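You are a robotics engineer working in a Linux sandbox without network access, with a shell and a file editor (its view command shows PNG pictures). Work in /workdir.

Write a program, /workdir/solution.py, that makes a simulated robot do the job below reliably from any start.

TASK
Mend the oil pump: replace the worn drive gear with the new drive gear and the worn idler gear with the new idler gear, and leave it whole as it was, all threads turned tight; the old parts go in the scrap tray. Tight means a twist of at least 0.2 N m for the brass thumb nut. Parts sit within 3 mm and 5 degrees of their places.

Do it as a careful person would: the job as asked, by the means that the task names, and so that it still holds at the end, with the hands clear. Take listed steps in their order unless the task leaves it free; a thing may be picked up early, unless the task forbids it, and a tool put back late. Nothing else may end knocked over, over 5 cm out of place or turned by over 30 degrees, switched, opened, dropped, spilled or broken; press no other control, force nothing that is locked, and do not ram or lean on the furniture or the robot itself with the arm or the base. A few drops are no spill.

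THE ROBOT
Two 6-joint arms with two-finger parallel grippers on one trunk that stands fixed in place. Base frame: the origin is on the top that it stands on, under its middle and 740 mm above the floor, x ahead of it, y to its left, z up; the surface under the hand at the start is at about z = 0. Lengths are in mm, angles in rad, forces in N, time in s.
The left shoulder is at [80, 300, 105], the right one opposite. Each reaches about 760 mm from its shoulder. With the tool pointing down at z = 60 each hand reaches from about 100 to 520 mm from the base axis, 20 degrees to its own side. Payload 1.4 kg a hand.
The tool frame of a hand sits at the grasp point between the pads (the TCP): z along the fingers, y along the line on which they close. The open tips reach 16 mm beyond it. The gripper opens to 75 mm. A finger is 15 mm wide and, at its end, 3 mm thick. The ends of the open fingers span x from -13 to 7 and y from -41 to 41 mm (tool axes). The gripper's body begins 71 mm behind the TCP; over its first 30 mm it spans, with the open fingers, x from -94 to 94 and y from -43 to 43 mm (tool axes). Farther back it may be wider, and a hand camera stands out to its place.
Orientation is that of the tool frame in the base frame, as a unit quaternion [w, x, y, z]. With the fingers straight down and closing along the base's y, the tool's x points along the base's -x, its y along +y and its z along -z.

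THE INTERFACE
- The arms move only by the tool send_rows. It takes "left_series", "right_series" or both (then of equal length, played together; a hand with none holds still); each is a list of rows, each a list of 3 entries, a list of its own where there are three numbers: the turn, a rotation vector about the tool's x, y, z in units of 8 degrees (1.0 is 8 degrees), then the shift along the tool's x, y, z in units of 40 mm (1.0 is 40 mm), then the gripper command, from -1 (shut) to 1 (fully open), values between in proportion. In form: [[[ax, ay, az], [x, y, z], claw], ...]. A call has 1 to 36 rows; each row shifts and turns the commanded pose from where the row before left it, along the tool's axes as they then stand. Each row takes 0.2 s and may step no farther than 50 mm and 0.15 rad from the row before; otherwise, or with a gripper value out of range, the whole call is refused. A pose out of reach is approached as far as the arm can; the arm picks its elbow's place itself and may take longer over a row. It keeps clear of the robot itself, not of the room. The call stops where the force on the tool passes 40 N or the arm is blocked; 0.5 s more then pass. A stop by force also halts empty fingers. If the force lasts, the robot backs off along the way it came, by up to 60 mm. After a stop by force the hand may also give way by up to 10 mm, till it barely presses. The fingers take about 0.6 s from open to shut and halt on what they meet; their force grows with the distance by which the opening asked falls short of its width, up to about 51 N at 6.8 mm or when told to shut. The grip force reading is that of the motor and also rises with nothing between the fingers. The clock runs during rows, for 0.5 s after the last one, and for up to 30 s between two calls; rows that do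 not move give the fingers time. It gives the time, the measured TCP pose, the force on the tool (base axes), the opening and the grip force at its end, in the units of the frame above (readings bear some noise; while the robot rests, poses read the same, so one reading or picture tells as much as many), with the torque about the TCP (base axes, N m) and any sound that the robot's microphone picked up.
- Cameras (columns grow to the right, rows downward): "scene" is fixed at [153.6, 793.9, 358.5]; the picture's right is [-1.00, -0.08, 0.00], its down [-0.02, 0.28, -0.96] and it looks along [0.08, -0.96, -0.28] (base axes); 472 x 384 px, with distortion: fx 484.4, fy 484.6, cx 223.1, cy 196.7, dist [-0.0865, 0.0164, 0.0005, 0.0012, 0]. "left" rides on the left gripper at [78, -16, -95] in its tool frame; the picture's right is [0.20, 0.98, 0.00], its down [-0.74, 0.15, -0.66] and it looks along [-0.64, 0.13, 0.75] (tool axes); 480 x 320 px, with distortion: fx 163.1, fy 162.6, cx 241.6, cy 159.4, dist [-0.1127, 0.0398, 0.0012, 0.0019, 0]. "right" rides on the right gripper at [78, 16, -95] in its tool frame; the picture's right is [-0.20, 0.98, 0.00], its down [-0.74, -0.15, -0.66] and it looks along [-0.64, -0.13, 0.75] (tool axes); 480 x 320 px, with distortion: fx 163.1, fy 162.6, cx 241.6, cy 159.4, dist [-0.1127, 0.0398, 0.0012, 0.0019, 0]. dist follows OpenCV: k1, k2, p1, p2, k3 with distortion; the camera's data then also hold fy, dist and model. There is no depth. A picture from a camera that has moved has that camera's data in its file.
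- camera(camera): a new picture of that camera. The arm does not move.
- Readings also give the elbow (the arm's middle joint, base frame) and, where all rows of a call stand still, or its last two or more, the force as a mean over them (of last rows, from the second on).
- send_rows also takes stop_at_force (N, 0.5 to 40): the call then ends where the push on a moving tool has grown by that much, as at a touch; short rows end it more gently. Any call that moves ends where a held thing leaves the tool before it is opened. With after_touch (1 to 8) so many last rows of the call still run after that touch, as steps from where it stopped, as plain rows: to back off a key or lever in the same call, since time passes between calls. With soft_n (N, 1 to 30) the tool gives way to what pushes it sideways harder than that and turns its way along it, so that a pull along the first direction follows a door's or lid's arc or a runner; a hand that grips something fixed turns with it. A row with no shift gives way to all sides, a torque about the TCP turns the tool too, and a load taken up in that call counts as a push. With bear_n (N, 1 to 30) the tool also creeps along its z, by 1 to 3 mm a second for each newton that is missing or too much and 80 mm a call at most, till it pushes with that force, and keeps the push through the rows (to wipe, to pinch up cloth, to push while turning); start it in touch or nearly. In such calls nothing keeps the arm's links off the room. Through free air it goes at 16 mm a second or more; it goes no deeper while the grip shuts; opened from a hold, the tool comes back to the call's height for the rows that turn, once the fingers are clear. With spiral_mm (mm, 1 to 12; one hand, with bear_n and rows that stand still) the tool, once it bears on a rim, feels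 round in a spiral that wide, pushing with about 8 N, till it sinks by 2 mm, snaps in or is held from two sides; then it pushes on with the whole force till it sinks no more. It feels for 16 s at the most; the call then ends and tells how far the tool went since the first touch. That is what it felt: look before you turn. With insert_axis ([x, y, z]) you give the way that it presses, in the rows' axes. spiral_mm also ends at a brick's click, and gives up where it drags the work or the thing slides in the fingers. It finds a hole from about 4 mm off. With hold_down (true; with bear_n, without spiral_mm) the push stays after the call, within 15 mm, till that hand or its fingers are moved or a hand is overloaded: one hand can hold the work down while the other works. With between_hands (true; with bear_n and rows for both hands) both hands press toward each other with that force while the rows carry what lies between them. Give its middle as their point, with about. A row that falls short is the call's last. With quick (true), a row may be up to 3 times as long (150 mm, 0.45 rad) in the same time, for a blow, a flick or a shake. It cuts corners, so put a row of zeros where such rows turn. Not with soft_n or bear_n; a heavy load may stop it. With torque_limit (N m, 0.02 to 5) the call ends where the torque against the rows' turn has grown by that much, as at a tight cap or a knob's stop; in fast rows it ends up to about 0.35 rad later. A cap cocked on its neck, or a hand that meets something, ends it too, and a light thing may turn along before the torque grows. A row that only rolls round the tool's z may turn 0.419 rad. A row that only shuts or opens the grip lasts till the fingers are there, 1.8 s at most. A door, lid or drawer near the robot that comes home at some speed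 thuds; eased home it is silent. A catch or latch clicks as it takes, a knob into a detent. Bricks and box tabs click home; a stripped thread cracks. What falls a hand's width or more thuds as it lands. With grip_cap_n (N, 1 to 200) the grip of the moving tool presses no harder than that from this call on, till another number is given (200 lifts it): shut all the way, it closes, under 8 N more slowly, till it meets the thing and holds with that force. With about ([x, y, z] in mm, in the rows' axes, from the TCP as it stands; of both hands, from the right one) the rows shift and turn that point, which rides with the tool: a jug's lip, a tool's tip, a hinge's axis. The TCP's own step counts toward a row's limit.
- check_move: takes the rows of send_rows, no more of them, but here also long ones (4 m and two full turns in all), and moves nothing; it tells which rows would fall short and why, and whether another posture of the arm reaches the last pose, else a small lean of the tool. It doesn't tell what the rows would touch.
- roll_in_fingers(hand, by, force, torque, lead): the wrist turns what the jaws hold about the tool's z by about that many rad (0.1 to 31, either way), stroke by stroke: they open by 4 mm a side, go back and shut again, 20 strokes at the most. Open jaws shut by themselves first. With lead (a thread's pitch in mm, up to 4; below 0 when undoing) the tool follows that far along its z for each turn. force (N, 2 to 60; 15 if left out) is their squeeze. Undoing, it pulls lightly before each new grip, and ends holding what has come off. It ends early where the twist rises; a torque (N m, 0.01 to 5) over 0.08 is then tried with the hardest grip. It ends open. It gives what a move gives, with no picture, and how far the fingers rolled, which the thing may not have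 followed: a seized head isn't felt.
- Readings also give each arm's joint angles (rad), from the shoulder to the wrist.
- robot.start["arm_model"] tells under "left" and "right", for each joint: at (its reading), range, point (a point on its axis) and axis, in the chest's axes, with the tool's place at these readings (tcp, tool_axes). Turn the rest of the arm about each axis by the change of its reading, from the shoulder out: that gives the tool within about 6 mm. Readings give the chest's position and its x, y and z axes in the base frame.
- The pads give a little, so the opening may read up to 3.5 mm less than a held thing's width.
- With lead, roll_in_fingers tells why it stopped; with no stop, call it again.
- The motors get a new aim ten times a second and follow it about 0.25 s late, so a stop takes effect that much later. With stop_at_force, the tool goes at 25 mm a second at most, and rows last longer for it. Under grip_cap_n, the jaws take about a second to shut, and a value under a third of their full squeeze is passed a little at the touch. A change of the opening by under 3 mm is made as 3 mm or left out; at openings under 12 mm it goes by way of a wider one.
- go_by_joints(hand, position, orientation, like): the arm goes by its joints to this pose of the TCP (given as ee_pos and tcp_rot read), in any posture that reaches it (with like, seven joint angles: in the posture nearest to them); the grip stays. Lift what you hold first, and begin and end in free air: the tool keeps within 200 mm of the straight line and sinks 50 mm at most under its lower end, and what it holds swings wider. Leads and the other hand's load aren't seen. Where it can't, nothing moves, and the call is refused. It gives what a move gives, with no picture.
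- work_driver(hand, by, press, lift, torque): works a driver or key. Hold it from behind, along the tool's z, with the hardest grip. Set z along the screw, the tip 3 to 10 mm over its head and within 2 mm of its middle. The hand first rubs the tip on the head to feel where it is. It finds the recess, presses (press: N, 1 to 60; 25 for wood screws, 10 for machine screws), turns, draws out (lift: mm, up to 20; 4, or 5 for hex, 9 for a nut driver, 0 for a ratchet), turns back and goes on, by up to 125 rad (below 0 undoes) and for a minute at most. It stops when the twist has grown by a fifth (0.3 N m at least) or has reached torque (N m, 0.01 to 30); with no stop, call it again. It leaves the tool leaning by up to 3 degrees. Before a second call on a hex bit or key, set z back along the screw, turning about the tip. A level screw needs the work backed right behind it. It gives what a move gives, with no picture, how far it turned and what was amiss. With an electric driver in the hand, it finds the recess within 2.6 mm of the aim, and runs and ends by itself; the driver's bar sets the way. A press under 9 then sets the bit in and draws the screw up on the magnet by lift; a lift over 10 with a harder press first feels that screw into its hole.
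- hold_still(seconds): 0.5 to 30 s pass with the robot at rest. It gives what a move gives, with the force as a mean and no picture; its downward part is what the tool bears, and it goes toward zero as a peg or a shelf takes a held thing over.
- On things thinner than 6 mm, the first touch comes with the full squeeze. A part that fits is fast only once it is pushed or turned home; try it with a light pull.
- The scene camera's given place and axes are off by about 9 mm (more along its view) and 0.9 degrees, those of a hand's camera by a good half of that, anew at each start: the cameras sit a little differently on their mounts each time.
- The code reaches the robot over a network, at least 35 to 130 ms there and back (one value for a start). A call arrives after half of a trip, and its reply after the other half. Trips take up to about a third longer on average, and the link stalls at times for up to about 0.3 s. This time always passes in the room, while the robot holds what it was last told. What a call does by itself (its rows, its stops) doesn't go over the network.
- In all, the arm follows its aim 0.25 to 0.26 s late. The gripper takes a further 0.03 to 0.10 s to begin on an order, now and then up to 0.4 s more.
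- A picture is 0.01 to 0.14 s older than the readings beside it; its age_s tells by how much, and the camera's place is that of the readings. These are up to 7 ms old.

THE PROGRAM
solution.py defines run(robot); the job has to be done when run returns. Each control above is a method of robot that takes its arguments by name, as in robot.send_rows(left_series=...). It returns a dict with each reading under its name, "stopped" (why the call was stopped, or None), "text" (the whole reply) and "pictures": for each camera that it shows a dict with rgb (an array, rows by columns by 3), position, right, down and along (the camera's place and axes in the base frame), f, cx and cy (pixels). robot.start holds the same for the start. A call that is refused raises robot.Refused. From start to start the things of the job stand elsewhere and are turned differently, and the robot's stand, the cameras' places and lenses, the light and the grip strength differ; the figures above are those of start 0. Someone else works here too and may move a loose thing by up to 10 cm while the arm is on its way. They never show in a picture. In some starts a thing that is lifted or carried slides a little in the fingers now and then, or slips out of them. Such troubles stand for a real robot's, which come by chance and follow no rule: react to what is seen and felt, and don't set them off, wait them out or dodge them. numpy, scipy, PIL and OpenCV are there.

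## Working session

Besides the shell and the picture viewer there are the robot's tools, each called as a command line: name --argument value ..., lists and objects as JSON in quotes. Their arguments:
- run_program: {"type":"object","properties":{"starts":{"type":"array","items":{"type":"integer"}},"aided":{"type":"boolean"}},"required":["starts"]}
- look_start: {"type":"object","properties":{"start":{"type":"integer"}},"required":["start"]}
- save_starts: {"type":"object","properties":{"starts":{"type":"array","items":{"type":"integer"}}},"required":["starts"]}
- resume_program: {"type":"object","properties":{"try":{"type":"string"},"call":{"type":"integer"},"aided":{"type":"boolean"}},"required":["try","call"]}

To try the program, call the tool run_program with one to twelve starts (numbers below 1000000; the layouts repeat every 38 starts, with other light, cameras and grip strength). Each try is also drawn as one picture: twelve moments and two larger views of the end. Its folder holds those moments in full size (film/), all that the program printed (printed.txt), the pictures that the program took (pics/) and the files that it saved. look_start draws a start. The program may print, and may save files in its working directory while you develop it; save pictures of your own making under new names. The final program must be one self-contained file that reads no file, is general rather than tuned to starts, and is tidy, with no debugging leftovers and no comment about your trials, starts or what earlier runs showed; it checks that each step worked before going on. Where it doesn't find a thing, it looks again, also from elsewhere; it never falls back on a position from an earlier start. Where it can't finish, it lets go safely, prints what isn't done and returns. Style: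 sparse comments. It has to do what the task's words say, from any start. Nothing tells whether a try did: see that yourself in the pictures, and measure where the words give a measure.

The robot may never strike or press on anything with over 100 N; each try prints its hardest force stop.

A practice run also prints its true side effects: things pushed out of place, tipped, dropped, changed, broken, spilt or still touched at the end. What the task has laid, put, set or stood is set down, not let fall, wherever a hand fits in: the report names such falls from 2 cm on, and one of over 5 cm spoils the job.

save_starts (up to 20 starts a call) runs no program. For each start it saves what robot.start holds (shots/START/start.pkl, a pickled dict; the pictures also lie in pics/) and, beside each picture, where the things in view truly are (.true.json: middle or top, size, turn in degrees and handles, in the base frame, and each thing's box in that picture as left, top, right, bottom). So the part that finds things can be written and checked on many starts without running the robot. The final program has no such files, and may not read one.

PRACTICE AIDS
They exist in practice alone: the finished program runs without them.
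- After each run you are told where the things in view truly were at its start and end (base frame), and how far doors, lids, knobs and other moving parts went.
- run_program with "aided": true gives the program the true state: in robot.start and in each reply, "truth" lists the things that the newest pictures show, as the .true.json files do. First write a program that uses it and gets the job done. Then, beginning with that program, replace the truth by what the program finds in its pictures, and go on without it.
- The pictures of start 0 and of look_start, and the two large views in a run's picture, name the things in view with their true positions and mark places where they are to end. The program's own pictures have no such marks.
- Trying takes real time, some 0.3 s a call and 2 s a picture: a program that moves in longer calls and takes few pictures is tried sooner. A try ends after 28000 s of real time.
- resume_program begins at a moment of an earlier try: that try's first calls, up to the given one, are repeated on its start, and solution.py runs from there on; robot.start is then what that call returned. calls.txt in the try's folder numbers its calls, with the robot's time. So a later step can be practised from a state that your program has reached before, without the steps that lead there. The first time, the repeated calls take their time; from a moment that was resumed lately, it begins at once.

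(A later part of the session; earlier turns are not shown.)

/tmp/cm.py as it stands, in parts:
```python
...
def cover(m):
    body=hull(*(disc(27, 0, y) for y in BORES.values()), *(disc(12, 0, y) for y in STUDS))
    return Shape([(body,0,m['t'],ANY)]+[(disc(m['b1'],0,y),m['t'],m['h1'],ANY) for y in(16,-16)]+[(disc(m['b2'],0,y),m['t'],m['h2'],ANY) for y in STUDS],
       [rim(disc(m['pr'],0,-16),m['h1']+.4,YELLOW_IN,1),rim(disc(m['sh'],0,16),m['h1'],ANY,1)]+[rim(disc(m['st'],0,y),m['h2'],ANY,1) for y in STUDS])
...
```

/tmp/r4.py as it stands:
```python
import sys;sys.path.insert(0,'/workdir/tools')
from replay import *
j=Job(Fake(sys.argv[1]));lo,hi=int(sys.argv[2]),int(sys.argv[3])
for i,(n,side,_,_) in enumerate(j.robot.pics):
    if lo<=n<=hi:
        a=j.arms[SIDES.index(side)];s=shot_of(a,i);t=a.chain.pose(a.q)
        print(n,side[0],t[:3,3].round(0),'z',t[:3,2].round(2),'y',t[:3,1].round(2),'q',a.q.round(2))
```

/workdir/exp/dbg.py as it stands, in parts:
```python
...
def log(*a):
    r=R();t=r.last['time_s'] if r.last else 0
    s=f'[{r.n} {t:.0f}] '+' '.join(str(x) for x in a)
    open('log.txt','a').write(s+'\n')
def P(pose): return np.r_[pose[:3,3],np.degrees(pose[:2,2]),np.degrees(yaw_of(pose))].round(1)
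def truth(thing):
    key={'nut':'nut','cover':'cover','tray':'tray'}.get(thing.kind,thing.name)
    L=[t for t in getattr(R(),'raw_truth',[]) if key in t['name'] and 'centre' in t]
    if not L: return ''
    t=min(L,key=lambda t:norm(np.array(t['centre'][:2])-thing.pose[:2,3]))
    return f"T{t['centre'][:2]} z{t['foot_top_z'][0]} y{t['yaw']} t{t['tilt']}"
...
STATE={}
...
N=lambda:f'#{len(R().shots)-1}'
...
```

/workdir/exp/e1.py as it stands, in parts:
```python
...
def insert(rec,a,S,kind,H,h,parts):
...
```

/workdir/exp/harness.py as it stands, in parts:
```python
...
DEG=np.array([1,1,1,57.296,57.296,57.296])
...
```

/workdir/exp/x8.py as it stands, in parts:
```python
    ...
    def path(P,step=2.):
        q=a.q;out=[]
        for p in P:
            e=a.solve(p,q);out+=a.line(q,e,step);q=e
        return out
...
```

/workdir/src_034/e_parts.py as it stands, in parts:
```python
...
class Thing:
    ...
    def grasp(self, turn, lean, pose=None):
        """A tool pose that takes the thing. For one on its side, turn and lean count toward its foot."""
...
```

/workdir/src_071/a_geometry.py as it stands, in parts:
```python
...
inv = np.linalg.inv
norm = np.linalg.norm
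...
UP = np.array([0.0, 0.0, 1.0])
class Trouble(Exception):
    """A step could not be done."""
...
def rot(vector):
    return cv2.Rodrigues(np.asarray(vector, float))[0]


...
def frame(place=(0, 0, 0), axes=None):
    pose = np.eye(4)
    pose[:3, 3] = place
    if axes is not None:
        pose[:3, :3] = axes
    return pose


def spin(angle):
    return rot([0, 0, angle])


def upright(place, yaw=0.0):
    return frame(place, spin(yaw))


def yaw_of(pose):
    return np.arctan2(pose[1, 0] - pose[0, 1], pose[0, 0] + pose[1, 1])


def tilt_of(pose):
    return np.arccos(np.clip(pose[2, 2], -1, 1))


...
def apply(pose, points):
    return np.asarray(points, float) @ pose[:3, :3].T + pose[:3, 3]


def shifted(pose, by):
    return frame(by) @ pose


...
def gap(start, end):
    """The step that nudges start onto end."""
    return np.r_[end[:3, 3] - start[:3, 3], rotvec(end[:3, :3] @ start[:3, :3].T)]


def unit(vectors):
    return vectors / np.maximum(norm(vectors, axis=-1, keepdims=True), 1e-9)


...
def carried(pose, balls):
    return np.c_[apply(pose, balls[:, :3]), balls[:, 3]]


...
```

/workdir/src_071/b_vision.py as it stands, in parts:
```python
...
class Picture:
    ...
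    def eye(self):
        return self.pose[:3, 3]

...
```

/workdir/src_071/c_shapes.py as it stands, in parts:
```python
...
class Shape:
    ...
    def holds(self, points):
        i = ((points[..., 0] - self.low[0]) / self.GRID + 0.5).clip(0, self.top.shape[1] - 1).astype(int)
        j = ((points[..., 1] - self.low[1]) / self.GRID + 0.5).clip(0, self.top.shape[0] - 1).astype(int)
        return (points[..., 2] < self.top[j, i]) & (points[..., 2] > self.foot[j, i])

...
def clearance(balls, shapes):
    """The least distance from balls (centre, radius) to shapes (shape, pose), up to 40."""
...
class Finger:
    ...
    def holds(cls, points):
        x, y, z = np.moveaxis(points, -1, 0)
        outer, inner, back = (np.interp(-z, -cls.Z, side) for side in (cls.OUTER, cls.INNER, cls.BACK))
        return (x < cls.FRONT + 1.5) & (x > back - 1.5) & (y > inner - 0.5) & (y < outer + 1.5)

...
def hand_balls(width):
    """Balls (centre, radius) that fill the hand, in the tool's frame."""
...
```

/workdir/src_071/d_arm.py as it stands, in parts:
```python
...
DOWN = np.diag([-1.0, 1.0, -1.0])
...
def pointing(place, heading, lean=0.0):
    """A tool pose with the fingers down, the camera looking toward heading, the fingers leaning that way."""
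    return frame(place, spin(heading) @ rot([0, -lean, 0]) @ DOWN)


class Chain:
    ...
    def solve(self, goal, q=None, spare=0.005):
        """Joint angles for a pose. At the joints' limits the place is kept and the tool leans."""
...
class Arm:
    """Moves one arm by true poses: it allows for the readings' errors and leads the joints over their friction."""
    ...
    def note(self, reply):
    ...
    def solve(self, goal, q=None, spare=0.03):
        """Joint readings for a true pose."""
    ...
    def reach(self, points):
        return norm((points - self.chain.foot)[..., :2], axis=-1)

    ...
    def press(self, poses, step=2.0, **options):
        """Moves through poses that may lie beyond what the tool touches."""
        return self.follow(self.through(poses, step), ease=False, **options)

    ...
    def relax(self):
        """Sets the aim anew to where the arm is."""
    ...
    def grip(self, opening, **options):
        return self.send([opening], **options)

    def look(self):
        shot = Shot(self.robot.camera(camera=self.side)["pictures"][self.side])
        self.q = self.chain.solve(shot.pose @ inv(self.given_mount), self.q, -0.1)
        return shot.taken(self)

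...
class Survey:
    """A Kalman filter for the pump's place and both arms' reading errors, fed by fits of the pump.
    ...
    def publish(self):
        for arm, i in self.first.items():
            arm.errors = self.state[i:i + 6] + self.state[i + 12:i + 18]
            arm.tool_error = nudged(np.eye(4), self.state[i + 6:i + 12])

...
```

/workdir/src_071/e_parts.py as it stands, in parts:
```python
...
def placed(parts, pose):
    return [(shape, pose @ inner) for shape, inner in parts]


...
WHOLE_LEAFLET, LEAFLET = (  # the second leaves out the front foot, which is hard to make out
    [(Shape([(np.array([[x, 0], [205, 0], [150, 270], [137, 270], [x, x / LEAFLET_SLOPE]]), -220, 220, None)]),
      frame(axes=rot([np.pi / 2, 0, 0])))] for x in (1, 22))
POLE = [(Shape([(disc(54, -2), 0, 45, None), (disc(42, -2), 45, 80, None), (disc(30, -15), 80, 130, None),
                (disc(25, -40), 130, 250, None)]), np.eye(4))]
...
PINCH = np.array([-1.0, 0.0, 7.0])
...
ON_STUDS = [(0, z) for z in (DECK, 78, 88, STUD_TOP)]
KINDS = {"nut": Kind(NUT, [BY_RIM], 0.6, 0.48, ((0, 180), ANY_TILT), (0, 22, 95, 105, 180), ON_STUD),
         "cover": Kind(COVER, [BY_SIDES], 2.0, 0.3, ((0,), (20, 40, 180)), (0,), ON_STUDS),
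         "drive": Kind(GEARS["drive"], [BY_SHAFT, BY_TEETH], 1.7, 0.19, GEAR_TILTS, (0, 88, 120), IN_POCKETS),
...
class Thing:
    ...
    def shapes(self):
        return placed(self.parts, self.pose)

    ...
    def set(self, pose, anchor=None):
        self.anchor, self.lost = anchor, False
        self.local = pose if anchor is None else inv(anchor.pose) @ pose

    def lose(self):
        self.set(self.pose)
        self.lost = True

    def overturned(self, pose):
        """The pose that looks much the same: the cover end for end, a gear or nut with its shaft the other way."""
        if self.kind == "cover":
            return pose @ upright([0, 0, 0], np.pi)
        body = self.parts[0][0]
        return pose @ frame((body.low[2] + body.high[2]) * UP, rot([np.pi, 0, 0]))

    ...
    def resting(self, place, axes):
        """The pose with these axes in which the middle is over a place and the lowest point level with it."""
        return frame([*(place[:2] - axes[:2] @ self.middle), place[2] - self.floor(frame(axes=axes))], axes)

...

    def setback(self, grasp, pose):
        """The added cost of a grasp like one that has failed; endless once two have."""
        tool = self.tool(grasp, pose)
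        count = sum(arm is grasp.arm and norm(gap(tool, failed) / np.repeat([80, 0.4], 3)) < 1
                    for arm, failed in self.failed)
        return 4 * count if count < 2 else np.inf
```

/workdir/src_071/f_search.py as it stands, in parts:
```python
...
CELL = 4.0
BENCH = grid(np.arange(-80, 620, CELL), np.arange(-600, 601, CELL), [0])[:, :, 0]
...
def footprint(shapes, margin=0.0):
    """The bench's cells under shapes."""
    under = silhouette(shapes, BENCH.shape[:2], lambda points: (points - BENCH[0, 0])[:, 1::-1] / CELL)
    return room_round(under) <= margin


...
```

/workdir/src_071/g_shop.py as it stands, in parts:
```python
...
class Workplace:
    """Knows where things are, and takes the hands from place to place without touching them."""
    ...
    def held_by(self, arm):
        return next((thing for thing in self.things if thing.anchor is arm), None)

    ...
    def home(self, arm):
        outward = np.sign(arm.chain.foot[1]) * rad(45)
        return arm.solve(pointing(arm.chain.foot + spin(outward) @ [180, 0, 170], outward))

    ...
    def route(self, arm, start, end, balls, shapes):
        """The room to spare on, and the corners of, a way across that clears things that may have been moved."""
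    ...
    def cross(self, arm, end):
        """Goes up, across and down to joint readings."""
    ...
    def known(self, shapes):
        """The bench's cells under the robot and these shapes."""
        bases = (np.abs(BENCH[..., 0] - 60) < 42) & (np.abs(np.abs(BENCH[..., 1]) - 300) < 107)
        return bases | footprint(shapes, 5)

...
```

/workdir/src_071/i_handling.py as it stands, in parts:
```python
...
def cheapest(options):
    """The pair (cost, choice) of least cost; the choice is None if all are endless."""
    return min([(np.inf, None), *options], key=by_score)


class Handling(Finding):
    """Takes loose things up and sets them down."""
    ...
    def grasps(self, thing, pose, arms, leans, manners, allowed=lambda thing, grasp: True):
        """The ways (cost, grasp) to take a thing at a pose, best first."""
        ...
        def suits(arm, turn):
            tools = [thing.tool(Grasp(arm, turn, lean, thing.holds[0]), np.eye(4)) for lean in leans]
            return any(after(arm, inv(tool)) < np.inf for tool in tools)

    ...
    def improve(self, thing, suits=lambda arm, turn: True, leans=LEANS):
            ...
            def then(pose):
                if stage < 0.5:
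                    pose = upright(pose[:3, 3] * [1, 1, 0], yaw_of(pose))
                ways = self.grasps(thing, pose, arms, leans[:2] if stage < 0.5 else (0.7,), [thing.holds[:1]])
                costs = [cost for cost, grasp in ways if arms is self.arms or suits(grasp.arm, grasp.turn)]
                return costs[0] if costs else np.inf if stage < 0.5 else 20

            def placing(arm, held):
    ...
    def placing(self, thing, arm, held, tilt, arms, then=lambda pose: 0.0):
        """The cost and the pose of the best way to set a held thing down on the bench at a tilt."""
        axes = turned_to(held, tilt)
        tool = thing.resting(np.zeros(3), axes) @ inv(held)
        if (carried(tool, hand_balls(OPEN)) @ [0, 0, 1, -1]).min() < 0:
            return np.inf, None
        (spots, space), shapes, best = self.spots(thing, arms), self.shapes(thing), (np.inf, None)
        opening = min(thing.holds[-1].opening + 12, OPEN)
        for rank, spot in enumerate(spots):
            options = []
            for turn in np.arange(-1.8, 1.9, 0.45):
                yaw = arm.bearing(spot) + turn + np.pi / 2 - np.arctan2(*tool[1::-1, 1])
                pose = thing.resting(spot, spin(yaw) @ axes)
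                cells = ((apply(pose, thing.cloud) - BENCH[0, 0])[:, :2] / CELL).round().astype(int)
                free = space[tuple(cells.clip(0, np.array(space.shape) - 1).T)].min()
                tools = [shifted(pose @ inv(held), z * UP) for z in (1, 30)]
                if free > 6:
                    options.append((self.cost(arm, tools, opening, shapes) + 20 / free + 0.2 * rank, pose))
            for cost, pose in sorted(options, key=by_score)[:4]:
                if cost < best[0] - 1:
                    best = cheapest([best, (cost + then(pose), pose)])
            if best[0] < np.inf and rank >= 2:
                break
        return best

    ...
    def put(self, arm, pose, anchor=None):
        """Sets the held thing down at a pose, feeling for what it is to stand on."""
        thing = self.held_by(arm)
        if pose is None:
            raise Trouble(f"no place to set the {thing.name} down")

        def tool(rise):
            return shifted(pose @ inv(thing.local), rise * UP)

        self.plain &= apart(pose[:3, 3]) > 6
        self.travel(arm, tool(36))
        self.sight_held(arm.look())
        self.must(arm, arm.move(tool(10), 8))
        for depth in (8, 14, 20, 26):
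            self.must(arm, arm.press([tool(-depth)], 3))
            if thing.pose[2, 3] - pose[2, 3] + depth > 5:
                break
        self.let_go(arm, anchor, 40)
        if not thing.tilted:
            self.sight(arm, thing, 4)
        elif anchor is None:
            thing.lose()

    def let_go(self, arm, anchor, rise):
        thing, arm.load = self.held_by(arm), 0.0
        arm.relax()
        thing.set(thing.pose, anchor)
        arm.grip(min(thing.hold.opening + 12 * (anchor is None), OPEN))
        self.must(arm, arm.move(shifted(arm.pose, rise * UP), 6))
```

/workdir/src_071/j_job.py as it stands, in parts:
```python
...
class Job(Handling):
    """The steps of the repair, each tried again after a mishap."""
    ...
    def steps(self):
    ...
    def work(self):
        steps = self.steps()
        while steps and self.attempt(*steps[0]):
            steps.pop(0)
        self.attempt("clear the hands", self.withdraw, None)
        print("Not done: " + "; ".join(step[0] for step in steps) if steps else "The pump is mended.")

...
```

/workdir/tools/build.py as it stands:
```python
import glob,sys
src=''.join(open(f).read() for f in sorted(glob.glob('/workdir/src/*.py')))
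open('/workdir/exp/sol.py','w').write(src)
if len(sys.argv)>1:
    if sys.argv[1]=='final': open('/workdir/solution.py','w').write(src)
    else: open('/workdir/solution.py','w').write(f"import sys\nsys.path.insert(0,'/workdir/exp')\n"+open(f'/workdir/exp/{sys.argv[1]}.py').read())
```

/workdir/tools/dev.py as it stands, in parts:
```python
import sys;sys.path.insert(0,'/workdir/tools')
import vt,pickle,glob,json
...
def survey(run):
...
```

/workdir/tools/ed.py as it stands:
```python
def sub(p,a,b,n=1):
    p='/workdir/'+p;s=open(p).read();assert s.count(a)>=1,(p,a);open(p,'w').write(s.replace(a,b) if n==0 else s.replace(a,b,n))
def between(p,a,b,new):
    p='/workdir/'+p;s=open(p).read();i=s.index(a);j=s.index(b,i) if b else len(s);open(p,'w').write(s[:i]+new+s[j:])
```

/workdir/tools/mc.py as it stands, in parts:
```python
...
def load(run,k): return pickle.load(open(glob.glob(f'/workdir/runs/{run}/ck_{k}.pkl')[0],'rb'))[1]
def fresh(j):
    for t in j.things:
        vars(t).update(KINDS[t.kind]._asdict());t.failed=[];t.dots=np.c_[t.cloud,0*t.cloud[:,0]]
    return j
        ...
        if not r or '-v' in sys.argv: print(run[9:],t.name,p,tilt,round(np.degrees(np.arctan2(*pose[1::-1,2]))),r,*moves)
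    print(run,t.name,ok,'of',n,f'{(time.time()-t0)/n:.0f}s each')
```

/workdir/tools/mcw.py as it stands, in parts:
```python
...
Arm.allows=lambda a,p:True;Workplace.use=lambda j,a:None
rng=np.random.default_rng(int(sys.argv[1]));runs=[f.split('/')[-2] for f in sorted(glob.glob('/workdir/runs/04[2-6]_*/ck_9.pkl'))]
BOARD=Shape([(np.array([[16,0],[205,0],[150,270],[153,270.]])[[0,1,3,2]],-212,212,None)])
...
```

```bash
cd /workdir && python3 - <<'EOF'
import sys;sys.path.insert(0,'/workdir/tools')
from ed import *
sub('src/e_parts.py','''((0,), (20, 40, 180)), (0,), ON_STUDS),''','''((0,), (20, 40, 180), (140, 160)), (0, 72, 180), ON_STUDS),''')
sub('src/e_parts.py','''        if self.kind == "cover":
            tool = pose @ pointing([0, hold.along, hold.height], turn + np.pi / 2, lean)
''','''        if self.kind == "cover" and pose[2, 2] < 0:  # off its middle, so that an end can swing past the palm
            tool = pose @ frame(5 * UP, DOWN @ spin(turn + np.pi / 2)) @ pointing([-8 * np.sign(lean), 0, 0], 0, lean)
        elif self.kind == "cover":
            tool = pose @ pointing([0, hold.along, hold.height], turn + np.pi / 2, lean)
''')
sub('src/e_parts.py','''    def setback(self, grasp, pose):''','''    def laying(self, pose, held):
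        """The tool's way by which a cover that is held on end swings down in the fingers, and its pose at the last."""
        if self.kind != "cover" or abs(pose[2, 2]) > 0.5:
            return [], pose
        cloud, tool, way = apply(pose, self.cloud), pose @ inv(held), []
        end, axis = cloud[cloud[:, 2].argmin()], unit(np.cross(pose[:3, 2], UP))
        for share in np.linspace(0.2, 1, 5):
            swing = frame(end, rot(axis * share * (tilt_of(pose) - 0.12))) @ frame(-end)
            way.append(frame(apply(swing @ tool, PINCH), rot(-0.7 * share ** 2 * axis) @ tool[:3, :3]) @ frame(-PINCH))
        return way, swing @ pose

    def setback(self, grasp, pose):''')
sub('src/i_handling.py','''                if stage < 0.5:
                    pose = upright(pose[:3, 3] * [1, 1, 0], yaw_of(pose))
                ways = self.grasps(thing, pose, arms, leans[:2] if stage < 0.5 else (0.7,), [thing.holds[:1]])
                costs = [cost for cost, grasp in ways if arms is self.arms or suits(grasp.arm, grasp.turn)]
                return costs[0] if costs else np.inf if stage < 0.5 else 20
''','''                stands, righting = tilt_of(pose) < 0.5, (-0.7 if thing.kind == "cover" else 0.7,)
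                if stands:
                    pose = upright(pose[:3, 3] * [1, 1, 0], yaw_of(pose))
                ways = self.grasps(thing, pose, arms, leans[:2] if stands else righting, [thing.holds[:1]])
                costs = [cost for cost, grasp in ways if arms is self.arms or suits(grasp.arm, grasp.turn)]
                return costs[0] if costs else np.inf if stands else 20
''')
sub('src/i_handling.py','''                cells = ((apply(pose, thing.cloud) - BENCH[0, 0])[:, :2] / CELL).round().astype(int)
                free = space[tuple(cells.clip(0, np.array(space.shape) - 1).T)].min()
                tools = [shifted(pose @ inv(held), z * UP) for z in (1, 30)]
                if free > 6:
                    options.append((self.cost(arm, tools, opening, shapes) + 20 / free + 0.2 * rank, pose))
            for cost, pose in sorted(options, key=by_score)[:4]:
                if cost < best[0] - 1:
                    best = cheapest([best, (cost + then(pose), pose)])
''','''                pose = shifted(pose, (spot - apply(thing.laying(pose, held)[1], thing.middle)) * [1, 1, 0])
                way, laid = thing.laying(pose, held)
                cells = ((apply(laid, thing.cloud) - BENCH[0, 0])[:, :2] / CELL).round().astype(int)
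                free = space[tuple(cells.clip(0, np.array(space.shape) - 1).T)].min()
                tools = [shifted(tool, z * UP) for tool, z in [(pose @ inv(held), 1), (pose @ inv(held), 30)]]
                if free > 6:
                    options.append((self.cost(arm, tools, opening, shapes) + 20 / free + 0.2 * rank, pose))
            for cost, pose in sorted(options, key=by_score)[:4]:
                if cost < best[0] - 1:
                    best = cheapest([best, (cost + then(pose), pose)])
''')
between('src/i_handling.py','''                tools = [shifted(tool, z * UP) for tool, z in''','''            if best[0] < np.inf and rank >= 2:''','''                tools = [shifted(pose @ inv(held), z * UP) for z in (1, 30)] + [shifted(at, 4 * UP) for at in way]
                if free > 6:
                    options.append((self.cost(arm, tools, opening, shapes) + 20 / free + 0.2 * rank, pose, laid))
            for cost, pose, laid in sorted(options, key=by_score)[:4]:
                if cost < best[0] - 1:
                    best = cheapest([best, (cost + then(laid), pose)])
''')
sub('src/i_handling.py','''                break
        self.let_go(arm, anchor, 40)
''','''                break
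        way, _ = thing.laying(thing.pose, thing.local)
        if way:
            arm.relax()
            arm.grip(thing.hold.width - 4.5)
            arm.press(way, 5)
        self.let_go(arm, anchor, 40)
''')
EOF
python3 tools/build.py; grep -n "by_score" src/a_geometry.py src/b_vision.py | head -3
cat > tools/mcf.py <<'EOF'
"""mcf.py seed n: how often the planner copes with a cover that lies upside down."""
from mc import *
Arm.allows=lambda a,p:True;Workplace.use=lambda j,a:None
rng=np.random.default_rng(int(sys.argv[1]));runs=[f.split('/')[-2] for f in sorted(glob.glob('/workdir/runs/04[2-6]_*/ck_9.pkl'))]
def plan(j,t,step):
    moves=[]
    def take(s,thing,g):
        moves.append(f'{g.arm.side[0]}{g.hold.width:.0f}/{g.lean}/{g.rise}');thing.hold=g.hold;g.arm.q=g.arm.solve(thing.tool(g,back=40));g.arm.width=g.hold.width
        thing.anchor,thing.local=g.arm,inv(thing.tool(g))@thing.pose
        if sys._getframe(1).f_code.co_name=='fetch': raise Stop
        return g.arm
    def put(s,arm,pose,anchor=None):
        thing=s.held_by(arm)
        if pose is None: raise Trouble('no place')
        tool=shifted(pose@inv(thing.local),36*UP);q=arm.solve(tool)
        spare=s.route(arm,arm.q,q,np.vstack([hand_balls(54),carried(thing.local,thing.dots)]),s.shapes(thing))[0]
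        moves.append(f'->{np.degrees(tilt_of(pose)):.0f}(way {spare:.0f} reach {arm.reach(tool[:3,3]):.0f} q {q[3:].round(1)})');pose=thing.laying(pose,thing.local)[1]
        if tilt_of(pose)<.5: pose=upright(pose[:3,3]*[1,1,0],yaw_of(pose))
        thing.set(pose)
    Handling.take,Handling.put=take,put
    try: step(t)
    except Stop: return True,moves
    except Trouble as e: return False,moves+[str(e)]
ok=0;t0=time.time();n=int(sys.argv[2])
for i in range(n):
    run=rng.choice(runs);j=fresh(load(run,8));_,step,t=j.steps()[8];j.leaflet=[p@inv(LEAFLET[0][1]) for s,p in j.fixtures[1:]];j.leeway=0
    while True:
        p=t.place*[1,1,0]*.5+j.survey.pose[:3,3]*.5+np.r_[rng.normal(0,100,2),0];pose=t.resting(p,spin(rng.uniform(0,6.28))@rot([0,np.pi,0]))
        if p[0]>90 and clearance(carried(pose,t.dots),j.shapes(t))>2 and not (footprint(placed(t.parts,pose))&j.known(j.tray.shapes)).any() and min(a.reach(p) for a in j.arms)<430: break
    t.set(pose);log=[]
    for again in range(3):
        r,moves=plan(j,t,step);log+=moves
        if r: break
        if t.lost: t.set(t.pose)
    ok+=r;print(run[9:],p[:2],round(np.degrees(np.arctan2(*pose[1::-1,1]))),r,*log[:7],flush=True)
print(ok,'of',n,f'{(time.time()-t0)/n:.0f}s each')
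EOF
cd tools; (python3 mcf.py 1 10 > /tmp/f1.txt 2>&1 & python3 mcf.py 2 10 > /tmp/f2.txt 2>&1; wait); cut -c1-260 /tmp/f1.txt /tmp/f2.txt
```

```text
src/a_geometry.py:21:by_score = itemgetter(0)
85 [ 435.5 -160.4] 71 True r54/0.8/0 ->72(way 31 reach 328 q [1.1 0.5 1.2]) r54/0.0/0
86 [ 113.8 -129.4] 45 True cannot reach the cover r54/0.0/0 ->180(way 24 reach 310 q [ 1.1  1.5 -1.2]) r54/-0.6/0 ->72(way 40 reach 340 q [ 0.1  0.4 -0.6]) r54/0.0/0
77 [ 398.4 -160.8] 166 False cannot reach the cover cannot reach the cover cannot reach the cover
85 [ 210.8 -160.2] -115 True r54/0.0/4 ->180(way 30 reach 314 q [ 1.   1.6 -1.2]) r54/-0.6/0 ->72(way 40 reach 344 q [-0.   0.5 -0.6]) r54/0.0/0 ->0(way 40 reach 314 q [ 1.   1.6 -1.2]) r54/0.0/0
90 [276.2 240.1] -147 True l54/0.7/0 ->72(way 20 reach 252 q [ 1.3  2.7 -0.9]) l54/0.0/0
89 [ 354.9 -262.5] 88 True r54/0.7/0 ->72(way 23 reach 330 q [ 1.2  2.8 -1.1]) r54/0.0/0
35 [ 343.8 -241.5] -31 True r54/0.7/0 ->72(way 25 reach 326 q [1.2 0.4 1.1]) r54/0.0/0
74 [ 128.2 -162.7] -90 True l54/0.8/0 ->72(way 18 reach 280 q [1.2 0.6 1.1]) l54/0.2/0
88 [ 437.8 -351.5] -130 True r54/-0.6/0 ->72(way 17 reach 375 q [-0.4  1.  -0.2]) r54/0.0/0 ->0(way 40 reach 334 q [1.1 1.6 1.2]) r54/0.0/0
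35 [ 128.7 -170.2] -20 True l54/0.6/4 ->72(way 27 reach 247 q [1.4 0.4 0.7]) l54/0.4/0
9 of 10 5s each
89 [ 414.4 -206. ] -114 True cannot reach the cover cannot reach the cover r54/0.7/4 ->72(way 35 reach 328 q [ 1.2  2.7 -1.1]) r54/0.0/0
76 [ 405.4 -317.6] -112 True r54/-0.6/0 ->72(way 19 reach 300 q [-0.2  1.5 -0. ]) r54/0.0/0 ->0(way 40 reach 344 q [ 1.1  1.6 -1.2]) r54/0.0/0
85 [ 456.8 -335.3] 53 True r54/0.7/0 ->72(way 33 reach 328 q [1.1 0.4 1.1]) r54/0.0/0
90 [410.3 181.9] 80 False cannot reach the cover cannot reach the cover cannot reach the cover
83 [ 166.7 -452.2] 172 True cannot reach the cover r54/0.7/0 ->72(way 25 reach 392 q [ 1.1  2.7 -1.3]) r54/0.0/0
116 [ 339.6 -278.4] 105 True r54/-0.3/0 ->180(way 27 reach 321 q [ 1.4  1.8 -0.8]) r54/-0.6/0 ->72(way 40 reach 356 q [-0.3  1.  -0.3]) r54/0.0/0 ->0(way 40 reach 285 q [ 1.1  1.6 -0.9]) r54/0.0/0
83 [  92.2 -483.8] -167 True r54/-0.6/0 ->72(way 17 reach 392 q [1.2 2.8 1.8]) r54/0.0/0
77 [ 410.8 -196. ] 81 True r54/-0.6/0 ->72(way 23 reach 361 q [-0.4  1.  -0.2]) r54/0.0/0
87 [ 182.4 -192.9] -52 True r54/-0.6/7 ->72(way 20 reach 349 q [-0.4  1.  -0.2]) r54/0.0/0
116 [ 220.7 -517.1] 117 True r54/0.6/0 ->72(way 23 reach 328 q [1.3 0.4 0.9]) r54/0.0/0
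9 of 10 5s each
```

```bash
cd /workdir && awk '$2>1060 && $2<1260 {printf "%s:%s:%s ", $1,$2,substr($4,1,4)}' runs/071_start1081/calls.txt; echo; ls runs/071_start1081/pics | grep json | sort -n | tail -3; python3 /tmp/r4.py 071_start1081 560 720 | cut -c1-70; sed -n 90,140p exp/dbg.py; cat exp/y.py
```

```text
581:1061.3:send 582:1062.7:send 583:1070.7:send 584:1071.7:send 585:1071.9:came 586:1076.0:send 587:1076.8:send 588:1076.9:came 589:1083.0:send 590:1083.8:send 591:1083.9:came 592:1086.8:send 593:1087.7:send 594:1087.8:came 595:1095.2:send 596:1096.0:send 597:1096.1:came 598:1100.2:send 599:1101.0:send 600:1101.3:came 601:1107.5:send 602:1108.3:send 603:1108.4:came 604:1123.3:send 605:1125.0:send 606:1130.4:send 607:1131.3:send 608:1131.3:came 609:1135.5:send 610:1136.3:send 611:1136.4:came 612:1142.5:send 613:1143.4:send 614:1143.5:came 615:1146.4:send 616:1147.2:send 617:1147.3:came 618:1154.7:send 619:1155.5:send 620:1155.6:came 621:1159.7:send 622:1160.5:send 623:1160.6:came 624:1166.8:send 625:1167.6:send 626:1167.7:came 627:1182.5:send 628:1184.1:send 629:1189.4:send 630:1190.2:send 631:1190.3:came 632:1194.4:send 633:1195.3:send 634:1195.4:came 635:1201.5:send 636:1202.3:send 637:1202.4:came 638:1205.3:send 639:1206.1:send 640:1206.2:came 641:1213.6:send 642:1214.5:send 643:1214.6:came 644:1218.7:send 645:1219.5:send 646:1219.6:came 647:1225.7:send 648:1226.5:send 649:1226.6:came 650:1241.9:send 651:1243.3:send 652:1248.7:send 653:1249.5:send 654:1249.6:came 655:1253.8:send 656:1254.6:send 657:1254.7:came 
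1077_right.json
1080_right.json
1083_right.json
562 r [ 340. -341.  153.] z [ 0.06  0.23 -0.97] y [-0.9   0.42  0.04] 
565 r [ 353. -249.  153.] z [ 0.09 -0.23 -0.97] y [0.95 0.3  0.02] q [
569 r [ 369. -366.  153.] z [-0.01  0.11 -0.99] y [ 0.99 -0.1  -0.02] 
572 r [ 315. -289.  112.] z [ 0.23  0.01 -0.97] y [0.06 1.   0.02] q [
575 r [ 341. -336.  113.] z [ 0.05  0.23 -0.97] y [-0.91  0.42  0.05] 
578 r [ 351. -245.  112.] z [ 0.09 -0.23 -0.97] y [0.95 0.31 0.01] q [
581 r [ 319. -285.   58.] z [ 0.61 -0.01 -0.79] y [0.09 1.   0.05] q [
584 r [ 331. -282.   42.] z [ 0.62 -0.01 -0.78] y [0.08 1.   0.05] q [
593 r [ 341. -280.   19.] z [ 0.63 -0.02 -0.78] y [0.1  0.99 0.05] q [
596 r [ 336. -280.   59.] z [ 0.61 -0.02 -0.79] y [0.1  0.99 0.05] q [
598 r [ 342. -159.   88.] z [-0.19  0.74 -0.65] y [ 0.98  0.2  -0.05] 
604 r [ 342. -157.   92.] z [-0.17  0.75 -0.64] y [ 0.98  0.2  -0.03] 
607 r [ 331. -154.   96.] z [ 0.17  0.07 -0.98] y [-0.29  0.96  0.02] 
610 r [ 340. -153.   77.] z [ 0.17  0.07 -0.98] y [-0.3   0.95  0.02] 
612 r [ 343. -152.   53.] z [ 0.17  0.07 -0.98] y [-0.3   0.96  0.02] 
615 r [ 341. -153.   87.] z [ 0.16  0.07 -0.98] y [-0.3   0.96  0.02] 
617 r [ 167. -126.  170.] z [ 0.03  0.17 -0.99] y [-0.95  0.31  0.03] 
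620 r [ 169. -124.  141.] z [ 0.03  0.18 -0.98] y [-0.95  0.31  0.02] 
622 r [ 168. -124.  129.] z [ 0.04  0.28 -0.96] y [-0.95  0.31  0.05] 
630 r [ 168. -122.   91.] z [ 0.04  0.2  -0.98] y [-0.95  0.31  0.03] 
638 r [ 291. -418.  152.] z [ 0.2  -0.1  -0.98] y [0.54 0.84 0.03] q [
641 r [ 295. -473.  154.] z [ 0.17  0.17 -0.97] y [-0.58  0.81  0.04] 
644 r [ 348. -398.  154.] z [-0.03 -0.24 -0.97] y [ 0.98 -0.21  0.03] 
647 r [ 305. -512.  153.] z [ 0.05  0.1  -0.99] y [ 0.82 -0.58 -0.01] 
650 r [ 261. -414.  113.] z [ 0.21 -0.12 -0.97] y [0.59 0.81 0.03] q [
653 r [ 258. -470.  114.] z [ 0.19  0.16 -0.97] y [-0.53  0.84  0.04] 
657 r [ 315. -397.  111.] z [-0.05 -0.23 -0.97] y [ 0.96 -0.26  0.02] 
662 r [ 296. -427.  154.] z [ 0.21 -0.11 -0.97] y [0.57 0.82 0.03] q [
665 r [ 293. -482.  153.] z [ 0.18  0.17 -0.97] y [-0.56  0.83  0.04] 
668 r [ 350. -409.  155.] z [-0.03 -0.24 -0.97] y [ 0.97 -0.24  0.03] 
671 r [ 303. -519.  154.] z [ 0.05  0.09 -0.99] y [ 0.8  -0.6  -0.01] 
674 r [ 261. -414.  114.] z [ 0.21 -0.11 -0.97] y [0.59 0.81 0.03] q [
677 r [ 258. -471.  116.] z [ 0.19  0.16 -0.97] y [-0.53  0.84  0.04] 
681 r [ 314. -397.  112.] z [-0.05 -0.23 -0.97] y [ 0.97 -0.26  0.01] 
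686 r [ 292. -424.  156.] z [ 0.21 -0.11 -0.97] y [0.57 0.82 0.03] q [
689 r [ 289. -479.  154.] z [ 0.18  0.17 -0.97] y [-0.56  0.83  0.04] 
692 r [ 345. -407.  153.] z [-0.04 -0.24 -0.97] y [ 0.97 -0.23  0.02] 
695 r [ 299. -516.  155.] z [ 0.05  0.1  -0.99] y [ 0.8  -0.6  -0.02] 
698 r [ 261. -415.  115.] z [ 0.21 -0.11 -0.97] y [0.59 0.81 0.03] q [
701 r [ 258. -470.  114.] z [ 0.19  0.16 -0.97] y [-0.54  0.84  0.04] 
704 r [ 315. -397.  113.] z [-0.05 -0.23 -0.97] y [ 0.97 -0.26  0.02] 
710 r [ 296. -427.  155.] z [ 0.21 -0.11 -0.97] y [0.57 0.82 0.03] q [
713 r [ 292. -483.  154.] z [ 0.18  0.17 -0.97] y [-0.56  0.83  0.04] 
716 r [ 347. -409.  153.] z [-0.04 -0.23 -0.97] y [ 0.97 -0.24  0.02] 
719 r [ 303. -520.  154.] z [ 0.06  0.09 -0.99] y [ 0.8  -0.6  -0.01] 
o_fe=sol.fit_edges
def fe(pose,views,*a,**k):
    r=o_fe(pose,views,*a,**k)
    if sys._getframe(1).f_code.co_name=='check_down': log('  inspect',f'{r.support:.2f}',r.count,(gap(pose,r.pose)*DEG).round(1))
    return r
sol.fit_edges=fe
def begin(j,title,step,thing):
    STATE['job']=j;STATE['step']=title;log('STEP',title)
    k=STATE['k']=STATE.get('k',-1)+1
    pickle.dump((R().n,j),open(f'ck_{k}.pkl','wb'))
wrap_m(Job,'attempt',before=begin)
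def pr(*a):
    print(*a);log('PRINT',*a)
    if sys.exc_info()[0] and not issubclass(sys.exc_info()[0],Trouble): print(traceback.format_exc()[-900:])
sol.print=pr
def go(rec,run=None,first=0,last=99,ck=None):
    j=rec.restore(run,first if ck is None else ck) if run else Job(rec)
    STATE['job']=j;STATE['k']=first-1
    steps=j.steps()[first:last+1];j.steps=lambda:steps
    Job.__getstate__=lambda s:{k:v for k,v in s.__dict__.items() if k!='steps'}
    t=time.process_time();j.work();print('sim',rec.last['time_s'],'calls',rec.n,'pics',len(rec.shots),'cpu',round(time.process_time()-t))
from dbg import *
@guarded
def run(rec): go(rec)
```

```bash
cd /workdir && cat > exp/y_flip.py <<'EOF'
from dbg import *
def rebuild(rec,start):
    S=pickle.load(open(f'/workdir/exp/state_{start}.pkl','rb'));rec.start=pickle.load(open(f'/workdir/shots/{start}/start.pkl','rb'))
    j=Job(rec);STATE['job']=j;r=rec.hold_still(seconds=.5)
    for a,m in zip(j.arms,S['mounts']): a.note(r);a.mount=m;a.goal=a.q;a.opening=a.width;a.relax()
    j.survey=Survey(j.arms,np.eye(4));j.survey.state,j.survey.spread=S['state'],S['spread'];j.survey.publish()
    j.leaflet=S['leaf'];j.fixtures=POLE+[s for p in j.leaflet for s in placed(LEAFLET,p)];j.plain,j.busy=S['plain'],S['busy'];j.tray.set(S['tray'])
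    for g in j.new: g.set(j.survey.pose@g.seat,j.survey)
    j.active=max(j.arms,key=lambda a:norm(a.q-j.home(a)));return j
op=Arm.press
def press(a,poses,step=2.,**k):
    j=STATE['job'];h=j.held_by(a)
    if len(poses)==5:
        log('  pivot start',P(a.pose),a.force,a.width,a.reply[a.side+'_grip_force'],truth(h));a.look()
        for p in poses:
            r=op(a,[p],step,**k);s=a.look();log('  pivot',N(),r,(gap(p,a.pose)*DEG).round(1),a.force,a.width,truth(h))
        return r
    r=op(a,poses,step,**k)
    if h: log('  press',P(h.pose),a.force,truth(h))
    return r
Arm.press=press
@guarded
def run(rec):
    j=rebuild(rec,1081);first=8
    for g,p in zip(j.worn,([243,-309],[243,-375])): g.set(upright([*p,4]),j.tray)
    for n,p in zip(j.nuts,([302,-101],[360,-212])): n.set(upright([*p,0]))
    j.cover.set(upright([340,-438,0]));j.cover.lose()
    STATE['k']=first-1;steps=j.steps()[first:9];j.steps=lambda:steps
    Job.__getstate__=lambda s:{k:v for k,v in s.__dict__.items() if k!='steps'}
    j.work()
EOF
python3 tools/build.py y_flip
```

```text
(no output)
```

resume_program --try "071_start1081" --call 603 --aided true

```text
start 1081: the program ran to its end; ended at 1851 s after 366 calls; force stops 0; side effects: none; picture: runs/073_start1081/film.png
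truly, at the start (base frame, mm): new drive gear middle [3.0, 90.0, 34.0], turned -14.0 degrees; new idler gear middle [84.0, 72.0, 25.0], turned -159.0 degrees; pump cover middle [170.0, -100.0, 79.0], turned -90.0 degrees; brass thumb nut middle [170.0, -38.0, 95.0], turned -90.0 degrees; brass thumb nut middle [170.0, -162.0, 95.0], turned -90.0 degrees; worn drive gear middle [170.0, -84.0, 69.0], turned -90.0 degrees; scrap tray top [238.0, -338.0, 4.0], turned -60.0 degrees; leaflet middle [530.0, -186.0, 133.0], turned -86.0 degrees; scrap tray middle [238.0, -338.0, 15.0], turned -60.0 degrees
truly, at the end (base frame, mm): 
Trying to put the cover on: the cover is not where it was
Trying to put the cover on: the cover is the other way round
The pump is mended.
```

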